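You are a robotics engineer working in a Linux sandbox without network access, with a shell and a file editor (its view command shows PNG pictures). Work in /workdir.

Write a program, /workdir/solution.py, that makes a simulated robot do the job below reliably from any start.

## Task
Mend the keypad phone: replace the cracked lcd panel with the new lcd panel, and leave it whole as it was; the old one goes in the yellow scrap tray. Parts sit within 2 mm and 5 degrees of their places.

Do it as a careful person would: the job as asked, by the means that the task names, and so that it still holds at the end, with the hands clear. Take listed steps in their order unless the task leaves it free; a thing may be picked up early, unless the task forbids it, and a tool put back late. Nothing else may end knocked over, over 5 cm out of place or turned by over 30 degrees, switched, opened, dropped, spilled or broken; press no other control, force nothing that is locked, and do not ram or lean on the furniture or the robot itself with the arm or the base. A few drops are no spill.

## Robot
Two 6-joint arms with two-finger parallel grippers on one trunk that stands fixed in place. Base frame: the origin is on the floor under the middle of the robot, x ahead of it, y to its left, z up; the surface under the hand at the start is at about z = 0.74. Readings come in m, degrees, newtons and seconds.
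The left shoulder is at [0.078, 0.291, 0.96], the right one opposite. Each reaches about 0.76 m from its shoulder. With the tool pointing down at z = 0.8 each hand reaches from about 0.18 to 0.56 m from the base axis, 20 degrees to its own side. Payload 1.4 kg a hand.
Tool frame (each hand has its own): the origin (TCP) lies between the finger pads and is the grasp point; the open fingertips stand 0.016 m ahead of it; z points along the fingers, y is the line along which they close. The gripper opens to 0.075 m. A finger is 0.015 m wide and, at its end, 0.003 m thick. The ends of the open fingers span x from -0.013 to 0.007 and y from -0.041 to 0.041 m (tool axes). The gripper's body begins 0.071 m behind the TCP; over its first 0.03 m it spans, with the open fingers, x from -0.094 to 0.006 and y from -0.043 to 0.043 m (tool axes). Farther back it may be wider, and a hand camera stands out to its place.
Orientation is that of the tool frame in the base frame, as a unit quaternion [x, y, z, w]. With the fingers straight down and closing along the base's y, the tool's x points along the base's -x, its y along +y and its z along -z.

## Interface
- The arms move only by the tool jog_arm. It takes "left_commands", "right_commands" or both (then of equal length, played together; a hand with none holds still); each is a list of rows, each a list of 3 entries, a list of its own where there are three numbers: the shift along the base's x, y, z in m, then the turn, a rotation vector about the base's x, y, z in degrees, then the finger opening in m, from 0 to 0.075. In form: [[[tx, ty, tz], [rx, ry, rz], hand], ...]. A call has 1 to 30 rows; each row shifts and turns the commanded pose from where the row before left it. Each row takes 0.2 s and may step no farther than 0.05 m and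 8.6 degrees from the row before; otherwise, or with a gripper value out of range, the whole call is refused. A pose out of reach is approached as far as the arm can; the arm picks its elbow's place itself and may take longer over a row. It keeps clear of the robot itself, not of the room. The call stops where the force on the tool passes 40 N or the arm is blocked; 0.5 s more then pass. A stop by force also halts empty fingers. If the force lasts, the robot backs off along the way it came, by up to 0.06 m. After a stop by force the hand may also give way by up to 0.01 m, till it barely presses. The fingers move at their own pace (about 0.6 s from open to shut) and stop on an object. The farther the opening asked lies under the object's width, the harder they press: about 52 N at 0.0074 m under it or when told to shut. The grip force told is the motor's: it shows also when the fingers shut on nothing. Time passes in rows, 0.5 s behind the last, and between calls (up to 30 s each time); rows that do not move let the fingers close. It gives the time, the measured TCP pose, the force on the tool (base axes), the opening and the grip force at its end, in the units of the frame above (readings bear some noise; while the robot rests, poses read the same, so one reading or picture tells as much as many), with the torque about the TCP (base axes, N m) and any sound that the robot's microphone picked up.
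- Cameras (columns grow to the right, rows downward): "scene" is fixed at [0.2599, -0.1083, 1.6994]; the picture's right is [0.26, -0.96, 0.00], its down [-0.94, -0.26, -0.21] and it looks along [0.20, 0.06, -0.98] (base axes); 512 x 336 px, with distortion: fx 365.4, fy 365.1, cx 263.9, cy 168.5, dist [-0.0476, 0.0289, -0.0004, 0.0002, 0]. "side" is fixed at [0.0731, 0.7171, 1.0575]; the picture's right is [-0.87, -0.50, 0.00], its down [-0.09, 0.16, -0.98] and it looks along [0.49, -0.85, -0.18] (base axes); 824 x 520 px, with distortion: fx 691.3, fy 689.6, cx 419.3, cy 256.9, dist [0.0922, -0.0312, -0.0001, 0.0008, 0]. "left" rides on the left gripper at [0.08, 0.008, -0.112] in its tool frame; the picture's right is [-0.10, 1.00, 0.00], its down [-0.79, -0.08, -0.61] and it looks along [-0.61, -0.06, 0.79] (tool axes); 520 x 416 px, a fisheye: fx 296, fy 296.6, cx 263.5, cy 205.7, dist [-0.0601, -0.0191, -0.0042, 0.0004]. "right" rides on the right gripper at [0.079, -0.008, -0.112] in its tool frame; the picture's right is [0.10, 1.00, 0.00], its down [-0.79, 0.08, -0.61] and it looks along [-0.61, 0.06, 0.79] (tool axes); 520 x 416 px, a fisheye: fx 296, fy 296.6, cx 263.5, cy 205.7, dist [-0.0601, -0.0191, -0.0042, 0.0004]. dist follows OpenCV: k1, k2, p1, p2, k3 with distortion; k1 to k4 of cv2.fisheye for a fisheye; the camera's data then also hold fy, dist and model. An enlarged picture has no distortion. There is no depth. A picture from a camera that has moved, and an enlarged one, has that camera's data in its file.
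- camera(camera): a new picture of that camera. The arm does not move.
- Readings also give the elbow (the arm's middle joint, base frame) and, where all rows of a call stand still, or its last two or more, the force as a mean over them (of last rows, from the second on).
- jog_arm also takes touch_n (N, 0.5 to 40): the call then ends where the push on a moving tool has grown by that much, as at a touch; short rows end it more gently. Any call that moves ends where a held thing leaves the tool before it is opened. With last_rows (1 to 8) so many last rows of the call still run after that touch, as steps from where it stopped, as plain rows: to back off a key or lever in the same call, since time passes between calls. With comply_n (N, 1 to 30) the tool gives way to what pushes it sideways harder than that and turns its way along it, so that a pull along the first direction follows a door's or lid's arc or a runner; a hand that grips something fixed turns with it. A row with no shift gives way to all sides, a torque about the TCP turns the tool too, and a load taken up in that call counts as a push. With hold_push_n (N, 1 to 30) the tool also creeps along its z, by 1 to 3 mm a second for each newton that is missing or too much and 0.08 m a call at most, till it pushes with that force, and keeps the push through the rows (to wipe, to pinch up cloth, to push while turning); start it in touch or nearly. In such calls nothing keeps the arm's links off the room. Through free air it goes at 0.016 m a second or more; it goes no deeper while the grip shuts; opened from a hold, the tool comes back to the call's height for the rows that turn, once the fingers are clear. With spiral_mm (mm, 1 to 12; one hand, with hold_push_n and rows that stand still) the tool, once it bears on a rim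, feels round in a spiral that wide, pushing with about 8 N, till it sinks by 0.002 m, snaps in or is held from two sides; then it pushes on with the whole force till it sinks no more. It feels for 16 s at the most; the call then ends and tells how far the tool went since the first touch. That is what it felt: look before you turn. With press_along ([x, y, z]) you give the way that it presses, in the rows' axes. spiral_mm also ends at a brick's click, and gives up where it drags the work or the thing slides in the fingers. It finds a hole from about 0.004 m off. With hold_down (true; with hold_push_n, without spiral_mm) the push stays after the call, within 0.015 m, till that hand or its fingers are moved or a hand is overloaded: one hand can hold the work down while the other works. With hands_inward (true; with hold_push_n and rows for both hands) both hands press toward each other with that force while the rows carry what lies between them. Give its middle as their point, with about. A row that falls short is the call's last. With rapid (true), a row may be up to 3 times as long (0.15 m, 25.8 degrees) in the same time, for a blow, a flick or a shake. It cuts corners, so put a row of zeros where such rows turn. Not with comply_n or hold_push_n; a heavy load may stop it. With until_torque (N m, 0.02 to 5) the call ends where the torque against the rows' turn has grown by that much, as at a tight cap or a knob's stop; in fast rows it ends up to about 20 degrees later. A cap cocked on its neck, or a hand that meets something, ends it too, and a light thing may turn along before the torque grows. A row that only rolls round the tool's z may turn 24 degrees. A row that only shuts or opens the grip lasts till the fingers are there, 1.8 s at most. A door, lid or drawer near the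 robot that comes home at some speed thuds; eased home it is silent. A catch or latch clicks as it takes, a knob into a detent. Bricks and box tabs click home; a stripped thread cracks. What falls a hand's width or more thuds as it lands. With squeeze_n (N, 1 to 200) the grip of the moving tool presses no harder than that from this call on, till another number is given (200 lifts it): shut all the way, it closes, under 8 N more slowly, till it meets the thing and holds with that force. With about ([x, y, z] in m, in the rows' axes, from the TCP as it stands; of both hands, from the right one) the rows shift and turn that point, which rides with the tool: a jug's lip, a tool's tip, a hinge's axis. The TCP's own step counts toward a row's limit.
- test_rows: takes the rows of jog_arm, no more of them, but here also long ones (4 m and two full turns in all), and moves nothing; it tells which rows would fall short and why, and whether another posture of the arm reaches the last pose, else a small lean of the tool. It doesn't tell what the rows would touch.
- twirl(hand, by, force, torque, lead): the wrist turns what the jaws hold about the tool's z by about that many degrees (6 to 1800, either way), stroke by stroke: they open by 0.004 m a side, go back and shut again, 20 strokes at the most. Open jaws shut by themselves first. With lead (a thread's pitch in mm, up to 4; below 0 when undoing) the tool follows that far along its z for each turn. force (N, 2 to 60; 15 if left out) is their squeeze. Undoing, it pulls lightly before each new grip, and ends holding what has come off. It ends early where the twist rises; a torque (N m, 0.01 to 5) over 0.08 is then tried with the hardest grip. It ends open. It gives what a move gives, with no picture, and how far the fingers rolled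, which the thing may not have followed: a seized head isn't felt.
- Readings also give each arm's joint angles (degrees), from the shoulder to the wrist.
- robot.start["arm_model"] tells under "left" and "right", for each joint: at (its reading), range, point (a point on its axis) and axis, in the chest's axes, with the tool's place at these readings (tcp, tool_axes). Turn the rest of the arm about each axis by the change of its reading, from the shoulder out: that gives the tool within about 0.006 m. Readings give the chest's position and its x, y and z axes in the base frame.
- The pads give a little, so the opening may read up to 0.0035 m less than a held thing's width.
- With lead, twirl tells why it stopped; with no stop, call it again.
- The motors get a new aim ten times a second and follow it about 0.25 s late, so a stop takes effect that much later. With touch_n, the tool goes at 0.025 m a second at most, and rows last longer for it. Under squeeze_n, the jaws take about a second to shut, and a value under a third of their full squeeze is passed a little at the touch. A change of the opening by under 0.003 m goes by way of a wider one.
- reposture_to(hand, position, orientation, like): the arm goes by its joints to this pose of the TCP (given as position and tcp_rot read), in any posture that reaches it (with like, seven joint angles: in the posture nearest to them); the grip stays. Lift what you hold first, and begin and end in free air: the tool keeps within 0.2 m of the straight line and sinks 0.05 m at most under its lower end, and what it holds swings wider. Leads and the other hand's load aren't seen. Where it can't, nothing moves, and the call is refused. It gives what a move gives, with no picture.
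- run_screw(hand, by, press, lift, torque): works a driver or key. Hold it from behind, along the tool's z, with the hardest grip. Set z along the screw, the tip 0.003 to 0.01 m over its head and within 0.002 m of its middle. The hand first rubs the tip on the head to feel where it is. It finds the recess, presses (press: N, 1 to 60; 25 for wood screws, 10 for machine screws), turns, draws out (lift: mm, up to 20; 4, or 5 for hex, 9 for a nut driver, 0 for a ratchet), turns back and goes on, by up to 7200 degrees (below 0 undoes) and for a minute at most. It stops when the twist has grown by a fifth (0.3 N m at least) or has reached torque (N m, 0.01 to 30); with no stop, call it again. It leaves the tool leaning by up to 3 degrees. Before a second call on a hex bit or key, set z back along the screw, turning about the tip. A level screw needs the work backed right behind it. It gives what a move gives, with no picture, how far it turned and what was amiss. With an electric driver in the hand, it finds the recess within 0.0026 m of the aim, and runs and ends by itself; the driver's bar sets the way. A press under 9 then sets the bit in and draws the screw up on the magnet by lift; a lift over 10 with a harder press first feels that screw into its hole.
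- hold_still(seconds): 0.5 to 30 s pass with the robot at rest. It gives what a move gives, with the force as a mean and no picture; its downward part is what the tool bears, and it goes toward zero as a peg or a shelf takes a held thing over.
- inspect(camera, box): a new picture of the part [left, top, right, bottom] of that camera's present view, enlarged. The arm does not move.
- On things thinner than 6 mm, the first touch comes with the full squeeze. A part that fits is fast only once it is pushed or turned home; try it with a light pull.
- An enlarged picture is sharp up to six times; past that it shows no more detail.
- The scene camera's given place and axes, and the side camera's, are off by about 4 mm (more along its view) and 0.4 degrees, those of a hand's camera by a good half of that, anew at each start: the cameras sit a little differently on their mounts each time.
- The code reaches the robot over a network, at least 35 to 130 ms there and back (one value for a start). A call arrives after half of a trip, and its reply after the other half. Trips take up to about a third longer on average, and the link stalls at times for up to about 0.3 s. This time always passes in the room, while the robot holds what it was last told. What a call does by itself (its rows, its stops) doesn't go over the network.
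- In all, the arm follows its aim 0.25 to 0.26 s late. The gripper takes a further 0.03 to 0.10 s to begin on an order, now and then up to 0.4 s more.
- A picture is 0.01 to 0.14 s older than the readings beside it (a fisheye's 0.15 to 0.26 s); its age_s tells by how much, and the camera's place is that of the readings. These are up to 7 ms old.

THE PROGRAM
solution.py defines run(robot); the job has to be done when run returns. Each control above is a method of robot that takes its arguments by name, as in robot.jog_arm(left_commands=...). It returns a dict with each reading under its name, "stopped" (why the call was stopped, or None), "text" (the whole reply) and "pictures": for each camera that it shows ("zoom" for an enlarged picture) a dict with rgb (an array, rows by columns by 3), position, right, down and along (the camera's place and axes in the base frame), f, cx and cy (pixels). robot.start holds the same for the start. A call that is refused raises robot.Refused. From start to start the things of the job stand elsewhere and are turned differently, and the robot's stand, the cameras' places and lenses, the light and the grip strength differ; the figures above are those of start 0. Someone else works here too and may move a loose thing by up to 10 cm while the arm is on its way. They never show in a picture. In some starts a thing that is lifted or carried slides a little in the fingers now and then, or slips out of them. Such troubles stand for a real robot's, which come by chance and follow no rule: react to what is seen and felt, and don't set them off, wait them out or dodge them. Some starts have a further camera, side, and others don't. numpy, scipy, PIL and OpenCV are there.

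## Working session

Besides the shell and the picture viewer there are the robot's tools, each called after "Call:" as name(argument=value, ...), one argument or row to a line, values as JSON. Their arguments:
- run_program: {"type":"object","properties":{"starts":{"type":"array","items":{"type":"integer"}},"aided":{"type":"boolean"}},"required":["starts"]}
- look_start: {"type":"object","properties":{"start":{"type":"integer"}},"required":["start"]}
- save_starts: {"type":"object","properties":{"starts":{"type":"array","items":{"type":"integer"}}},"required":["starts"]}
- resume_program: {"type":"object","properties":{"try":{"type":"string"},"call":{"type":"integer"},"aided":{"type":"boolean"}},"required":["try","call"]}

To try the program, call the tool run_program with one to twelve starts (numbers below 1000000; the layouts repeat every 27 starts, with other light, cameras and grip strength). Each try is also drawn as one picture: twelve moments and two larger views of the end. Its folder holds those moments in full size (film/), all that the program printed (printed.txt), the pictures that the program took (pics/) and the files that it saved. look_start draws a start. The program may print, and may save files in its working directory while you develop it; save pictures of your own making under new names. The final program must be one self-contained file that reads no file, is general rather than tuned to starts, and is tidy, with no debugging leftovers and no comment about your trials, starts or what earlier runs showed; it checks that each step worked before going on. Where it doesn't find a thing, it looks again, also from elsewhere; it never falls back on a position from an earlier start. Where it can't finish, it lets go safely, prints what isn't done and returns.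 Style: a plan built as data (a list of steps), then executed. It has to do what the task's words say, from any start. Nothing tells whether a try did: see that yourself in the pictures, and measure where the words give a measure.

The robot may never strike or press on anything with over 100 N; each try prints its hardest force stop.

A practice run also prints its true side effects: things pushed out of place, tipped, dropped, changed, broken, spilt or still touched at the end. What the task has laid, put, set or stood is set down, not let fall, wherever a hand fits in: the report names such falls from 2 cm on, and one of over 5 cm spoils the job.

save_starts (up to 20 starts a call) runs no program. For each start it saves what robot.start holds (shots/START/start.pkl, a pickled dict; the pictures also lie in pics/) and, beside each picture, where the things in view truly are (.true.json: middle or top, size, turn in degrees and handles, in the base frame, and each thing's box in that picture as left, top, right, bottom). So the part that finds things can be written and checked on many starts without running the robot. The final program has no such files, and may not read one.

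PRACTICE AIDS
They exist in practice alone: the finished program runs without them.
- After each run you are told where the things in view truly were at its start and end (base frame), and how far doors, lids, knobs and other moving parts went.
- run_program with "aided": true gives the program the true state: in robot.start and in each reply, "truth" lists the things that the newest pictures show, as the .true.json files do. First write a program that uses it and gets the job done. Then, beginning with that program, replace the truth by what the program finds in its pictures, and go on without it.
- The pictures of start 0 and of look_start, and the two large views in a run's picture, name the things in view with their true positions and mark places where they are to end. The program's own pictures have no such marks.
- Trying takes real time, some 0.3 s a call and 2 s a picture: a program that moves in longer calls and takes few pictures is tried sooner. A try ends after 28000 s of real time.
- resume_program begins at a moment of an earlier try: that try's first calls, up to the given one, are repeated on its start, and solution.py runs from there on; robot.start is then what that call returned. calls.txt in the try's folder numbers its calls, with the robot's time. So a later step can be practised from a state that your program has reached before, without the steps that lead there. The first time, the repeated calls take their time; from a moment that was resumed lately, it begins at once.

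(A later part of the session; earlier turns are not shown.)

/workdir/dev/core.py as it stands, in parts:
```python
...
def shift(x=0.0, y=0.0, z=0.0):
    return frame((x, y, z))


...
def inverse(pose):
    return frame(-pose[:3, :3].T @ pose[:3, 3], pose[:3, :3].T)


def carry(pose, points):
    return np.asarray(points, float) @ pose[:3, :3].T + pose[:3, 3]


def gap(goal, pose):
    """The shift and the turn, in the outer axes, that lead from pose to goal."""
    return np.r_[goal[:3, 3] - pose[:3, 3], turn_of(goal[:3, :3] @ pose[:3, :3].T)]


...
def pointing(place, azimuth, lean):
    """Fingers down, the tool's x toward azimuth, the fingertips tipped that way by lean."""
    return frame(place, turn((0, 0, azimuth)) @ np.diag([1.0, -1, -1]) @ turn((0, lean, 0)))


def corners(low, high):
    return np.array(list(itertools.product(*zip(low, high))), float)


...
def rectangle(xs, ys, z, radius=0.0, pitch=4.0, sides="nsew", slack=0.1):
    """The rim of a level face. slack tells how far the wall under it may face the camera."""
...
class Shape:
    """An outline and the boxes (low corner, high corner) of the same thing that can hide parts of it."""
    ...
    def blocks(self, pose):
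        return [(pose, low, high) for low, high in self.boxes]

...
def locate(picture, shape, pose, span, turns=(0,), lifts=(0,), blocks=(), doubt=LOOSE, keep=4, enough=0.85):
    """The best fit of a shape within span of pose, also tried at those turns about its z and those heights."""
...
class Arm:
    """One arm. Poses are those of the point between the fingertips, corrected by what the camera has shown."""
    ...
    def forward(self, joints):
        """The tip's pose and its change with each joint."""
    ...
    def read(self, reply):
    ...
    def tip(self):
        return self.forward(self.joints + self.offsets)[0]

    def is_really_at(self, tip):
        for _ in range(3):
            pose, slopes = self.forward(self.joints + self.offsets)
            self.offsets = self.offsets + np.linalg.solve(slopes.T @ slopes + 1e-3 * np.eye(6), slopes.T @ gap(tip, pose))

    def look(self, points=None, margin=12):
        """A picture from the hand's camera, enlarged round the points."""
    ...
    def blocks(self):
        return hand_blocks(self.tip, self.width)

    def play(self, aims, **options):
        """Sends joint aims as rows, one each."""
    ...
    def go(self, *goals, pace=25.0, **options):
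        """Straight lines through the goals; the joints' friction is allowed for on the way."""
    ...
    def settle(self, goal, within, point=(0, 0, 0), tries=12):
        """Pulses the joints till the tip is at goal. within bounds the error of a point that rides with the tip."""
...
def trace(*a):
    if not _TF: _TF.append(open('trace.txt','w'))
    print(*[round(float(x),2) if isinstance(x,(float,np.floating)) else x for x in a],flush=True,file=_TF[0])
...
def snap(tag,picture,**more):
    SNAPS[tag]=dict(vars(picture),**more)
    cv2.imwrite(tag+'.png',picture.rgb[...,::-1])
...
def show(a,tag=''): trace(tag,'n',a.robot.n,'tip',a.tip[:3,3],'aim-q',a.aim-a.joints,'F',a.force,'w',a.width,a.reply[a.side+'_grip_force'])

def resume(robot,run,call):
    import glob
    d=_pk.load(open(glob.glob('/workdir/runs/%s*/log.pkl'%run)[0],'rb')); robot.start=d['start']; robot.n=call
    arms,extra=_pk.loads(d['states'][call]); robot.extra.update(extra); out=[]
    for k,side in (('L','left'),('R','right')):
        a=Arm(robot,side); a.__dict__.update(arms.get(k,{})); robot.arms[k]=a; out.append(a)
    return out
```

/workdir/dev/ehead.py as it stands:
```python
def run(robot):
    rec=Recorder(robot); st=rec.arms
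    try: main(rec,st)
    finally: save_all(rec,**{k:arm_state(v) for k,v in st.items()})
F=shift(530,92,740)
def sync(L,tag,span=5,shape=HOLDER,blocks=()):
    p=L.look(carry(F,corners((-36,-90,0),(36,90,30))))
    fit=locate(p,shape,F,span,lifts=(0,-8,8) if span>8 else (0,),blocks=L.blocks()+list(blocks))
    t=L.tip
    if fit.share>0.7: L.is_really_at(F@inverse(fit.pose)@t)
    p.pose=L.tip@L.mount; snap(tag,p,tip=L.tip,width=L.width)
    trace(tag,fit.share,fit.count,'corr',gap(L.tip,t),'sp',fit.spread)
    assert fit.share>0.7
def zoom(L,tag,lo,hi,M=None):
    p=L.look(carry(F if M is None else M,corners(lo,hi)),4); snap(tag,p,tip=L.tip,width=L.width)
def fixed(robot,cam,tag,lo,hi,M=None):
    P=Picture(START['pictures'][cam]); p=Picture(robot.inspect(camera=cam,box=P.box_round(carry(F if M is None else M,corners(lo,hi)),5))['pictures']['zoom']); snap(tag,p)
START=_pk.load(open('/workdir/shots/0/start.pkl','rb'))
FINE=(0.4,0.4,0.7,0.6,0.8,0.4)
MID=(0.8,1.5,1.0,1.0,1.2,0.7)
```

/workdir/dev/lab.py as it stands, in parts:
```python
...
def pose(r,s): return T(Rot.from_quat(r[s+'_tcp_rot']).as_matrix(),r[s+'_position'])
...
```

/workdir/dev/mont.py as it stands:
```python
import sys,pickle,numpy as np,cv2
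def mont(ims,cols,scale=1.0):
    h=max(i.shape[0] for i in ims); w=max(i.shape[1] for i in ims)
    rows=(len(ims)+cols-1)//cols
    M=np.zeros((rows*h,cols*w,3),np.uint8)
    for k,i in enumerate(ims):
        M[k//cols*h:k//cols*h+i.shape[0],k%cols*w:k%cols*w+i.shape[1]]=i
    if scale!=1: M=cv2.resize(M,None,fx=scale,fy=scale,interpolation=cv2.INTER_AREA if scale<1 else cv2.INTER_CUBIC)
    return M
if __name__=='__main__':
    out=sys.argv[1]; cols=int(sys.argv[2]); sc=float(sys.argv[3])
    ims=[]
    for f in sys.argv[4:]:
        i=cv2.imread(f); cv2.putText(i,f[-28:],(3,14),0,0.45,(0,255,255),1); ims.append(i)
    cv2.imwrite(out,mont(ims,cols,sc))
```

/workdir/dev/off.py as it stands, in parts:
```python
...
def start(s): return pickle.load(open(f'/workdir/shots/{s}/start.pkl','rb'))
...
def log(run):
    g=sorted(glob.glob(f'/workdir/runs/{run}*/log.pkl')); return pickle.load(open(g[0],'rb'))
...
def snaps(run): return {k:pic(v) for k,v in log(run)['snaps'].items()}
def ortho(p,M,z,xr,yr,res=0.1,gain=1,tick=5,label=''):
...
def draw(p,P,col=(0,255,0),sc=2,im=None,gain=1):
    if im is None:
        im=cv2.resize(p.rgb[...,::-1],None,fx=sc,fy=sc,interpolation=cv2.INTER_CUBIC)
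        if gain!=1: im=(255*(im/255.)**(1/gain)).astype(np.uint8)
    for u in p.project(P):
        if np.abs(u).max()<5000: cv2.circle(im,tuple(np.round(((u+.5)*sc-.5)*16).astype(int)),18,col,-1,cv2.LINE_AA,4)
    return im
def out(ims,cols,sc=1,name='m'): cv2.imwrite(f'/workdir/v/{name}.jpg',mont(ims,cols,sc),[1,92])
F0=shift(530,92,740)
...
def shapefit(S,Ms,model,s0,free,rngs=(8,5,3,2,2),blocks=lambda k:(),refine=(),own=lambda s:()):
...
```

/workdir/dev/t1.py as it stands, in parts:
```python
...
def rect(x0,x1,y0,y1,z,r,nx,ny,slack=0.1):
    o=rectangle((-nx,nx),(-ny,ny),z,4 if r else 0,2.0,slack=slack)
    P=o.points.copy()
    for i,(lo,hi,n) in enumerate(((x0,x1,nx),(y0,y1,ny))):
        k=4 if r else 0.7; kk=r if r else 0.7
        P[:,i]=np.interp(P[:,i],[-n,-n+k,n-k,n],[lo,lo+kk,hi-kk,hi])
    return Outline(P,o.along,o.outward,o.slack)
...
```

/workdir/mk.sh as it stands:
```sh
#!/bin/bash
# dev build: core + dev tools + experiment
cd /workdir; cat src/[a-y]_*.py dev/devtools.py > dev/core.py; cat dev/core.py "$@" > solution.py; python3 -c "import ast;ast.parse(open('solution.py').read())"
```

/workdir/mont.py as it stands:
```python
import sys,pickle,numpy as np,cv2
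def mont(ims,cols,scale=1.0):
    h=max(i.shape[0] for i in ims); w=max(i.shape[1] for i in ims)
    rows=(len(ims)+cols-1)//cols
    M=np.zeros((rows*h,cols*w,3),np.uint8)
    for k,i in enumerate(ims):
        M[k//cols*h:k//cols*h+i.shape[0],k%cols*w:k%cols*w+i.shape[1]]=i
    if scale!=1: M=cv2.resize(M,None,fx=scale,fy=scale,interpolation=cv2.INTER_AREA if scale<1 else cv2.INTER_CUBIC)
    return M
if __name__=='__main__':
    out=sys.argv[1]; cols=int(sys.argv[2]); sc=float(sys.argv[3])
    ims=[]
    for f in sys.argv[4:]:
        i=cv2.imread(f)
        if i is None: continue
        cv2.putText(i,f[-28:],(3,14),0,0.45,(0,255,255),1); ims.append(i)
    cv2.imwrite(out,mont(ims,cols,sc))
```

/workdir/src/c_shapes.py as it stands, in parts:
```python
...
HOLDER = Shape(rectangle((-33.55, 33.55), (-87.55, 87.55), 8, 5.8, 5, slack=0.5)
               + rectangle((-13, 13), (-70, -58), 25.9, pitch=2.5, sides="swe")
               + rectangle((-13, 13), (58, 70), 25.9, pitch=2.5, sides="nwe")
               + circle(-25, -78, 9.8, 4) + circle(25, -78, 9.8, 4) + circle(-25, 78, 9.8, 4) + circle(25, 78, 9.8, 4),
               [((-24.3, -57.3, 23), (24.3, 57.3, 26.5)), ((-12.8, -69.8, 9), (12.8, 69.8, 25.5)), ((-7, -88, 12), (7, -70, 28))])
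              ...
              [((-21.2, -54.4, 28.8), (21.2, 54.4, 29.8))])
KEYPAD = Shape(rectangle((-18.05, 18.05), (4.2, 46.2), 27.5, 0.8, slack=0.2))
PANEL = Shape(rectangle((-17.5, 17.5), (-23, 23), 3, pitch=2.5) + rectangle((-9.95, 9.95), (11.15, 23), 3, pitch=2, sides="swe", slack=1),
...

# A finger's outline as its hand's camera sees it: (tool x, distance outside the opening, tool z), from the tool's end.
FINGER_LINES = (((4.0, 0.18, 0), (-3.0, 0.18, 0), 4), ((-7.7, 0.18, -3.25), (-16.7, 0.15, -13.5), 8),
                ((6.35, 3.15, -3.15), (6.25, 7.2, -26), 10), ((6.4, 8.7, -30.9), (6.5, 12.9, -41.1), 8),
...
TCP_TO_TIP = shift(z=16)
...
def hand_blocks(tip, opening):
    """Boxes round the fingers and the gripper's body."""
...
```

```bash
cd /workdir/runs/016_start0; cat trace.txt; python3 ../../mont.py ../../v/m.jpg 3 0.8 sa.png sb.png sc.png s0.png s1.png s2.png ta.png tb.png tc.png;  python3 ../../mont.py ../../v/m1.jpg 3 1 d.png held.png t.png tray.png ea.png eb.png
```

```text
a 0.91 92 corr [ 2.06  0.78 -0.75 -0.04  0.13  0.04] sp [0.04 0.04 0.11 0.08 0.15 0.03]
   pulse [ 1.59 -1.36  0.92 -0.11 -0.65  0.04] [ 0.08  0.00 -0.18 -0.23  0.00  0.11] [ 0.18  0.03 -0.29 -0.50  0.01  0.09]
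   pulse [-1.21  1.37 -0.34  0.14  0.06  0.13] [0.00 0.00 0.00 0.36 0.22 0.10] [ 0.02 -0.03  0.07  0.18  0.30  0.10]
b 0.97 70 corr [-0.23  0.41 -0.11 -0.64  0.05  0.07] sp [0.08 0.08 0.46 0.41 0.16 0.07]
down n 119 tip [530.08  68.03 769.08] aim-q [-0.03  1.24 -0.05  0.20 -0.06  0.00] F [ 1.90 -0.60  1.80] w 44.0 0.1
down n 120 tip [528.89  68.59 765.61] aim-q [-0.03  2.17 -0.12  0.25 -0.08 -0.01] F [-3.20  1.40  3.90] w 44.0 0.1
down n 121 tip [528.97  68.91 764.79] aim-q [ 0.01  3.01  0.62 -0.32 -0.09  0.00] F [-5.80  1.80  6.70] w 44.0 0.1
c 0.99 71 corr [ 0.45 -0.50  2.14 -0.08 -0.10 -0.07] sp [0.08 0.08 0.46 0.41 0.17 0.07]
down n 122 tip [529.43  68.41 766.93] aim-q [ 0.01  3.01  0.62 -0.32 -0.09  0.00] F [-5.80  1.80  6.70] w 44.0 0.1
gripped n 124 tip [530.56  67.64 765.91] aim-q [ 0.05  2.77  0.78 -0.04  0.13  0.01] F [0.30 1.20 7.20] w 34.3 12.3
d 0.97 72 corr [-0.20  0.17  0.01  0.06 -0.01  0.04] sp [0.07 0.07 0.41 0.37 0.16 0.06]
gripped n 125 tip [530.36  67.81 765.93] aim-q [ 0.05  2.77  0.78 -0.04  0.13  0.01] F [0.30 1.20 7.20] w 34.3 12.3
relaxed n 127 tip [530.66  67.93 767.56] aim-q [ 0.05  0.18 -0.00 -0.09  0.08 -0.01] F [-0.40  0.30  3.50] w 34.3 12.4
lifted n 128 tip [529.21  68.74 772.96] aim-q [ 0.03 -0.72 -0.08  0.24 -0.01 -0.01] F [ 0.10  0.30 -0.70] w 34.3 12.4
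tray n 131 tip [391.48  30.57 747.29] aim-q [ 0.02 -0.34 -0.02 -1.05 -0.44  0.28] F [-1.00  0.40  1.60] w 34.2 12.3
e 0.92 166 corr [-1.07 -0.99 -2.03  0.72  0.01 -0.19] sp [0.03 0.03 0.09 0.07 0.13 0.02]
```

View /workdir/v/m.jpg

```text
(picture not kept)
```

View /workdir/v/m1.jpg

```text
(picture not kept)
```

```bash
cd /workdir/dev && cat > t3.py <<'EOF'
from off import *
from t1 import rect
S=snaps('016'); S.update({'o'+k:v for k,v in snaps('015').items()})
f=locate(S['sw'],HOLDER,F0,15,lifts=(0,-5,5)); print(f.share,f.count,gap(f.pose,F0),f.spread)
Fs=f.pose
def model(s):
    return (rect(-s['lw'],s['lw'],s['ly0'],s['ly1'],s['lz'],0,17,23,0.2)+rect(-s['fw'],s['fw'],s['fy0'],s['ly1'],s['lz'],0,10,6,1)
      +rect(-s['kw'],s['kw'],s['ky0'],s['ky1'],s['kz'],0,18,21,0.2))
s0=dict(lw=17.5,ly0=-47,ly1=-1,lz=28.5,fw=10,fy0=-12.8,kw=18,ky0=4,ky1=46,kz=27.7)
Ms={k:F0 for k in ('ov0a','ov0b','ov0c','ov2a','ov2b','ov2c','ov1a','ov1b','ov1c')}; Ms.update({k:Fs for k in ('sa','sb','sc')})
s,_=shapefit(S,Ms,model,s0,list(s0),rngs=(8,5,3,2,2))
ims=[]
def col(x,y,z0,z1): return np.array([(x,y,z) for z in np.arange(z0,z1+.01,1)])
for k in ('sa','sb','sc','ta'):
    im=draw(S[k],carry(Fs,model(s).points),sc=1.2,gain=2)
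    P=np.vstack([col(-19.1,-48.4,25,29),col(-19.1,0.6,25,29),col(-19.1,-4.7,25,29),col(10,-51.2,28,33),col(-4.1,51.3,28,33),col(-15,53,25,30),col(-15,-49.4,25,30),col(-24,45,23,28),col(-24,-40,23,28),col(-24,0,23,28)])
    ims.append(draw(S[k],carry(Fs,P),(0,0,255),1.2,im))
out(ims,2)
EOF
python3 t3.py
```

```text
0.7468354430379747 59 [-0.94 -4.74 -3.71  0.03  0.49 -0.14] [0.50 0.70 0.33 0.04 0.07 0.07]
{'lw': 17.53, 'ly0': -46.87, 'ly1': -0.88, 'lz': 28.57, 'fw': 10.06, 'fy0': -12.88, 'kw': 17.97, 'ky0': 4.16, 'ky1': 46.16, 'kz': 27.95} med 0.36 933
```

View /workdir/v/m.jpg

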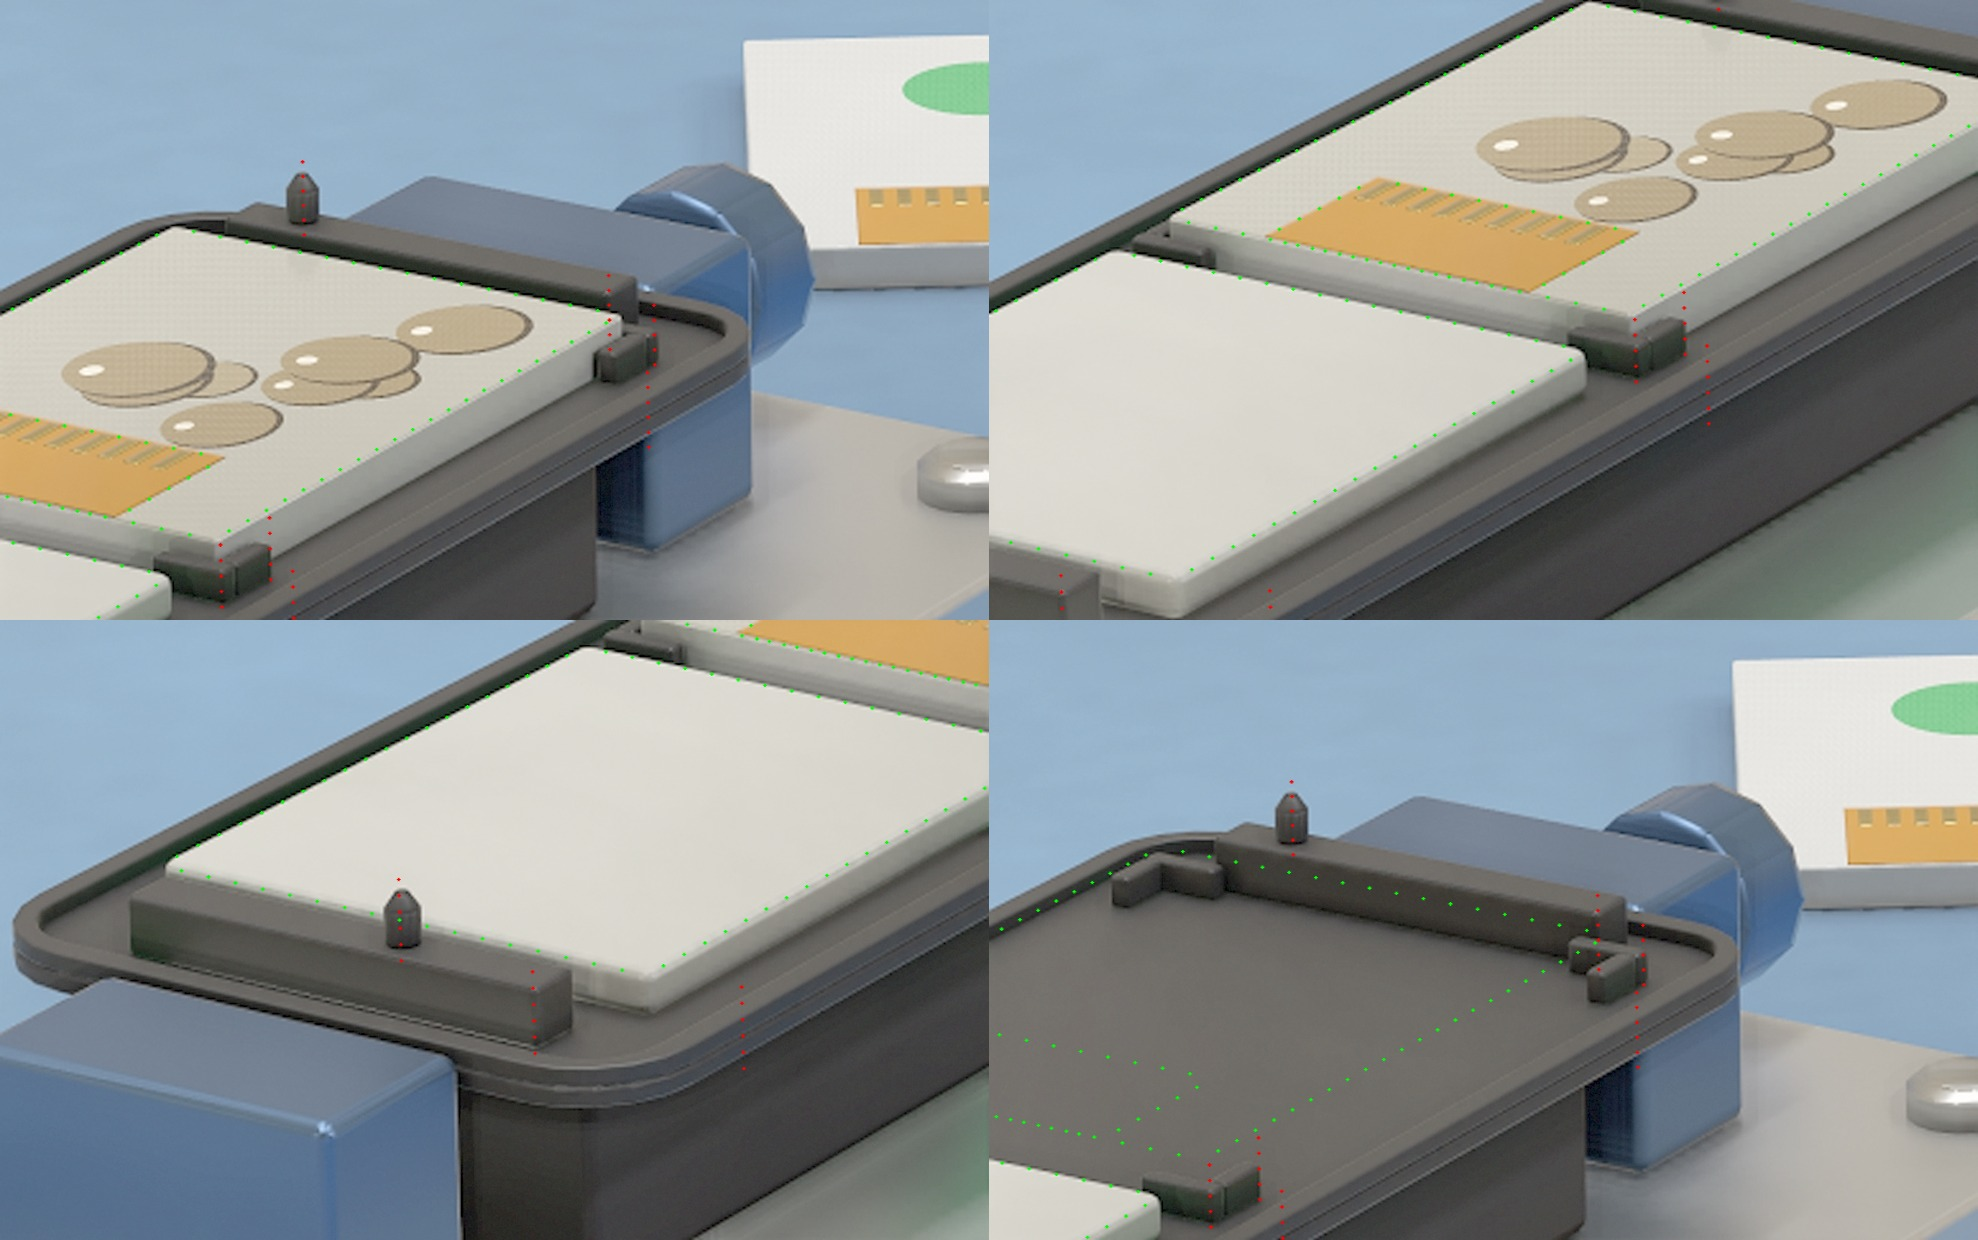

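```bash
cd /workdir/dev && cat > t4.py <<'EOF'
from off import *
class Rb: pass
r=Rb(); r.start=start(0); L=Arm(r,'left')
X=[];Y=[]
for run,base in (('013',56),('014',57),('015',80),('016',107)):
    d=log(run)
    for i,(n,kw,rep) in enumerate(d['log']):
        if n!='jog_arm': continue
        st=pickle.loads(d['states'][base+i+1])[0]['L']
        if st['joints'][2]<28: continue
        L.read(rep); pose,J=L.forward(L.joints); tcp=(pose@inverse(TCP_TO_TIP))[:3,3]
        Jv=J[:3]+np.radians(np.cross(J[3:].T,tcp-pose[:3,3])).T
        tau=np.degrees(Jv.T)@np.array(rep['left_contact_force'])/1000+J[3:].T@np.array(rep['left_moment'])
        X.append(st['aim']-L.joints);Y.append(-tau)
X=np.array(X);Y=np.array(Y)
for j in range(6):
    A=np.c_[X[:,j],np.ones(len(X))]; c=np.linalg.lstsq(A,Y[:,j],rcond=None)[0]
    print(j,'Nm/deg %.3f off %.3f'%tuple(c),'res %.3f'%np.std(A@c-Y[:,j]),'range',X[:,j].min().round(2),X[:,j].max().round(2))
EOF
python3 t4.py
```

```text
0 Nm/deg 0.348 off -0.124 res 0.313 range -0.34 0.24
1 Nm/deg 1.449 off -0.267 res 1.122 range -2.69 3.01
2 Nm/deg 1.287 off -0.056 res 0.670 range -3.43 0.78
3 Nm/deg -0.165 off -0.207 res 0.396 range -1.16 5.64
4 Nm/deg -0.003 off -0.005 res 0.111 range -0.44 0.25
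5 Nm/deg 0.072 off 0.046 res 0.089 range -0.5 0.45
```

```bash
cd /workdir && python3 - <<'EOF'
s=open('/workdir/src/c_shapes.py').read()
a=s.index('KEYPAD = '); b=s.index("\n# A finger's outline")
s=s[:a]+'''KEYPAD = Shape(rectangle((-17.97, 17.97), (4.16, 46.16), 27.95, slack=0.2))
FRONT = Shape(rectangle((-24, 24), (-57, 57), 26.4, 7.3, slack=0.05))
PANEL = Shape(rectangle((-17.52, 17.52), (-23, 23), 3.1, pitch=2.5) + rectangle((-10.05, 10.05), (11, 23), 3.1, pitch=2, sides="swe", slack=1),
              [((-17.5, -23, 0), (17.5, 23, 3))])
PANEL_SEAT = shift(0, -23.88, 25.45)
'''+s[b:]
open('/workdir/src/c_shapes.py','w').write(s)
EOF
./mk.sh dev/ehead.py; cd dev; cat > t5.py <<'EOF'
from off import *
from t1 import rect
S=snaps('016'); S.update({'o'+k:v for k,v in snaps('015').items()})
def model(s): return rect(-s['w'],s['w'],s['y0'],s['y1'],26.4,s['r'],24,57,0.05)
s0=dict(w=24,y0=-57,y1=57,r=7.3)
s,_=shapefit(S,{k:F0 for k in ('ov0a','ov0b','ov0c','ov2a','ov2b','ov2c','ov1a','ov1b','ov1c','ea','eb')},model,s0,list(s0),rngs=(4,3,2,2))
for k in ('a','b','c','d','e'):
    p=S[k]; bl=hand_blocks(p.tip,p.width)
    for sh in (HOLDER,HOLDER+KEYPAD,HOLDER+KEYPAD+FRONT):
        f=locate(p,sh,F0,4,blocks=bl); g=locate(p,PANEL,f.pose@PANEL_SEAT,4,blocks=bl)
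        print(k,round(f.share,2),f.count,gap(f.pose,F0),f.spread,'| panel',round(g.share,2),g.count,gap(inverse(f.pose)@g.pose,PANEL_SEAT),g.spread)
EOF
python3 t5.py
```

```text
{'w': 24.06, 'y0': -56.95, 'y1': 57.22, 'r': 7.19} med 0.39 777
a 0.91 92 [-0.00  0.00 -0.00  0.00  0.00 -0.00] [0.04 0.04 0.11 0.08 0.15 0.03] | panel 0.99 67 [ 0.05 -0.14  0.51  0.43  0.16  0.02] [0.03 0.16 0.25 0.60 0.67 0.12]
a 0.93 121 [ 0.01 -0.00  0.04  0.01  0.01 -0.01] [0.04 0.04 0.08 0.08 0.13 0.03] | panel 0.99 67 [ 0.04 -0.14  0.46  0.42  0.15  0.02] [0.03 0.16 0.25 0.60 0.67 0.12]
a 0.95 174 [-0.01  0.00  0.05  0.01  0.10  0.01] [0.04 0.04 0.07 0.08 0.11 0.03] | panel 0.99 67 [ 0.01 -0.14  0.46  0.41  0.06  0.01] [0.03 0.16 0.25 0.60 0.67 0.12]
b 0.97 70 [-0.00  0.00  0.01  0.01  0.00  0.00] [0.08 0.08 0.46 0.41 0.16 0.07] | panel 0.99 67 [-0.28 -0.08 -0.10 -0.25  0.38  0.07] [0.03 0.16 0.23 0.57 0.65 0.12]
b 0.98 99 [-0.02 -0.10 -0.59 -0.53  0.02  0.01] [0.06 0.04 0.09 0.11 0.14 0.04] | panel 0.99 67 [-0.27 -0.22  0.27  0.29  0.35  0.07] [0.03 0.16 0.23 0.57 0.65 0.12]
b 0.98 129 [-0.05 -0.09 -0.63 -0.58  0.09  0.03] [0.05 0.04 0.08 0.10 0.12 0.03] | panel 0.99 67 [-0.28 -0.25  0.29  0.34  0.29  0.04] [0.03 0.16 0.23 0.57 0.65 0.12]
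c 0.99 71 [-0.00  0.00 -0.00 -0.00  0.00  0.00] [0.08 0.08 0.46 0.41 0.17 0.07] | panel 0.99 67 [-0.23 -0.12 -0.02 -0.07  0.31  0.03] [0.03 0.16 0.23 0.57 0.65 0.12]
c 0.98 99 [ 0.01 -0.10 -0.56 -0.52  0.07 -0.02] [0.06 0.04 0.09 0.11 0.15 0.04] | panel 0.99 67 [-0.27 -0.26  0.32  0.45  0.24  0.06] [0.03 0.16 0.23 0.57 0.65 0.12]
c 0.98 128 [ 0.00 -0.10 -0.59 -0.57  0.11 -0.01] [0.05 0.04 0.08 0.10 0.13 0.03] | panel 0.99 67 [-0.28 -0.27  0.32  0.49  0.20  0.05] [0.03 0.16 0.23 0.57 0.65 0.12]
d 0.97 72 [ 0.00  0.00  0.00  0.00 -0.00 -0.00] [0.07 0.07 0.41 0.37 0.16 0.06] | panel 0.98 45 [ 0.34 -0.20 -0.00 -0.05  0.18 -0.04] [0.04 0.23 0.32 0.60 0.67 0.15]
d 0.98 87 [-0.00 -0.02 -0.10 -0.09  0.01  0.00] [0.05 0.06 0.25 0.23 0.14 0.04] | panel 0.98 45 [ 0.33 -0.23  0.05  0.04  0.17 -0.04] [0.04 0.23 0.32 0.60 0.67 0.15]
d 0.98 101 [-0.01 -0.02 -0.13 -0.12  0.05  0.01] [0.05 0.06 0.23 0.23 0.12 0.04] | panel 0.98 45 [ 0.32 -0.24  0.07  0.07  0.13 -0.04] [0.04 0.23 0.32 0.60 0.67 0.15]
e 0.92 166 [-0.00 -0.00  0.00 -0.00  0.00 -0.00] [0.03 0.03 0.09 0.07 0.13 0.02] | panel 0.65 53 [ -1.37 -14.78  44.76  -0.22  -0.12   0.02] [0.03 0.06 0.18 0.43 0.85 0.12]
e 0.93 195 [ 0.00  0.00  0.03 -0.01  0.02 -0.00] [0.03 0.03 0.08 0.07 0.10 0.02] | panel 0.65 53 [ -1.40 -14.80  44.72  -0.20  -0.15   0.03] [0.03 0.06 0.18 0.43 0.85 0.12]
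e 0.92 258 [-0.00  0.00  0.05 -0.03  0.04 -0.00] [0.03 0.03 0.07 0.06 0.08 0.02] | panel 0.65 53 [ -1.42 -14.82  44.69  -0.19  -0.17   0.02] [0.03 0.06 0.18 0.43 0.85 0.12]
```

```bash
cd /workdir/dev; python3 -c "
from off import *
S=snaps('016'); ims=[]
for k in 'abcd':
    p=S[k]; f=locate(p,HOLDER+KEYPAD+FRONT,F0,4,blocks=hand_blocks(p.tip,p.width))
    ims.append(ortho(p,f.pose,28,(-26,26),(-60,10),0.08,gain=2,label=k))
out(ims,2)
"
```

```text
(no output)
```

View /workdir/v/m.jpg

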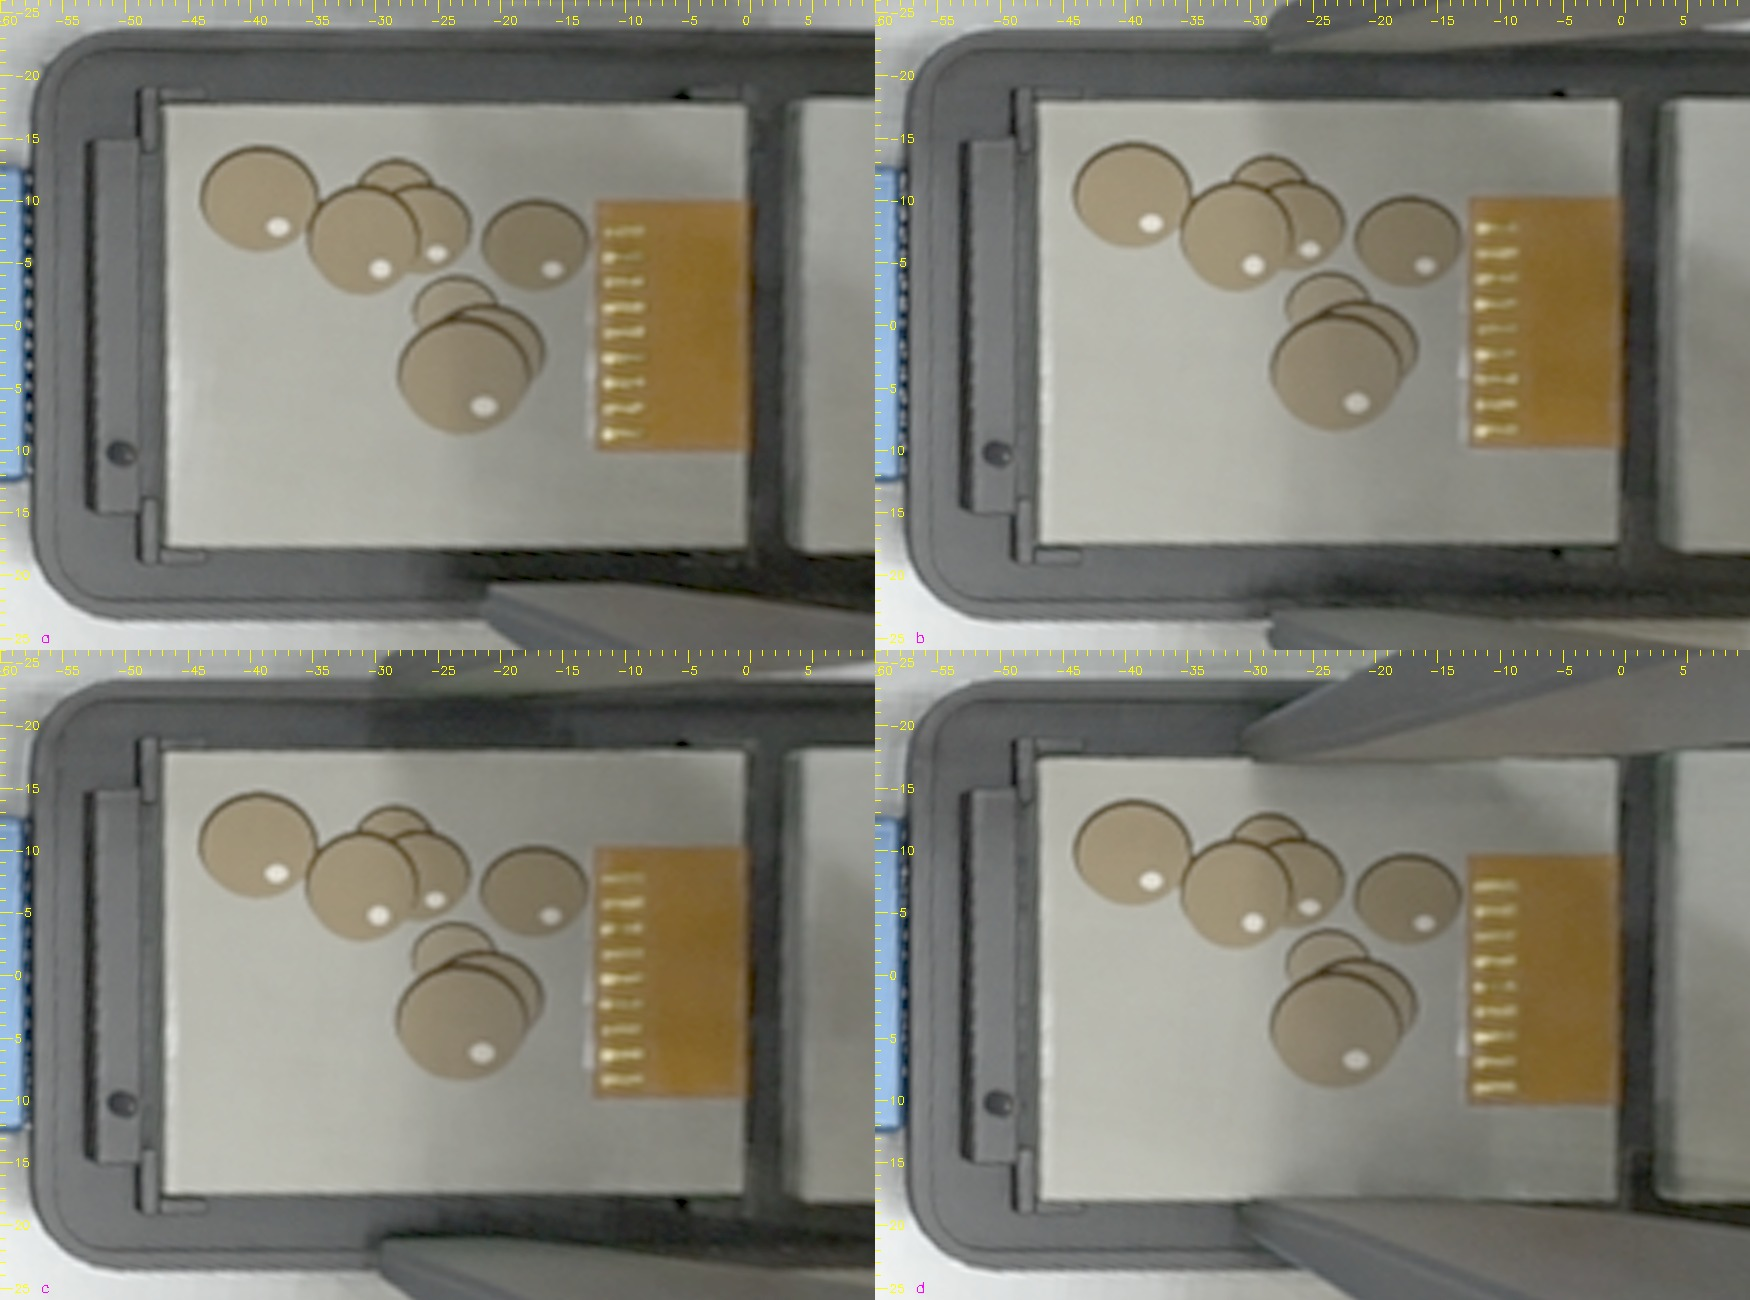

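```bash
cd /workdir && cat >> dev/ehead.py <<'EOF'
OPEN=HOLDER+KEYPAD+FRONT
def both(L,tag,part,held,base=OPEN,seat=PANEL_SEAT,hi=50):
    p=L.look(carry(F,corners((-36,-90,0),(36,hi,30))),4); t=L.tip
    g=locate(p,part,t@held,3,blocks=L.blocks())
    f=locate(p,base,F,5,blocks=L.blocks()+part.blocks(g.pose))
    assert f.share>0.7 and g.share>0.7,(f.share,g.share)
    L.is_really_at(F@inverse(f.pose)@t); p.pose=L.tip@L.mount; snap(tag,p,tip=L.tip,width=L.width)
    held=inverse(t)@g.pose
    trace(tag,'n',L.robot.n,f.share,g.share,'corr',gap(L.tip,t),'PART',gap(L.tip@held,F@seat),'held',held[:3,3])
    return held
EOF
cat > dev/e7.py <<'EOF'
def main(robot,st):
    L,R=resume(robot,'016',128)
    L.play([L.aim])
    held=inverse(pointing((0,-24,26),270,5))@PANEL_SEAT
    for i,(dx,dy) in enumerate([(0,0),(0.7,0),(0,0.8),(-1,-1)]):
        held=both(L,'h%d'%i,PANEL,held)
        for k in range(3):
            G=F@shift(dx+0.3,dy-0.1,3)@PANEL_SEAT@inverse(held)
            L.settle(G,(0.2,0.25,0.7,0.6,0.6,0.2),held[:3,3]); held=both(L,'h%d%d'%(i,k),PANEL,held)
            e=gap(F@shift(dx+0.3,dy-0.1,3)@PANEL_SEAT,L.tip@held)
            if (np.abs(e)<(0.25,0.3,1,1,1,0.25)).all(): break
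        q0=L.joints
        for s in (1.8,2.3,2.8,3.5):
            q=q0+[0,s,0,0,0,0]; L.play([q,q]); show(L,'down')
        held=both(L,'d%d'%i,PANEL,held); fixed(robot,'side','s%d'%i,(-25,-52,24),(10,4,32))
        L.play([L.joints]); L.go(shift(z=9)@L.tip,pace=3)
EOF
./mk.sh dev/ehead.py dev/e7.py
```

```text
(no output)
```

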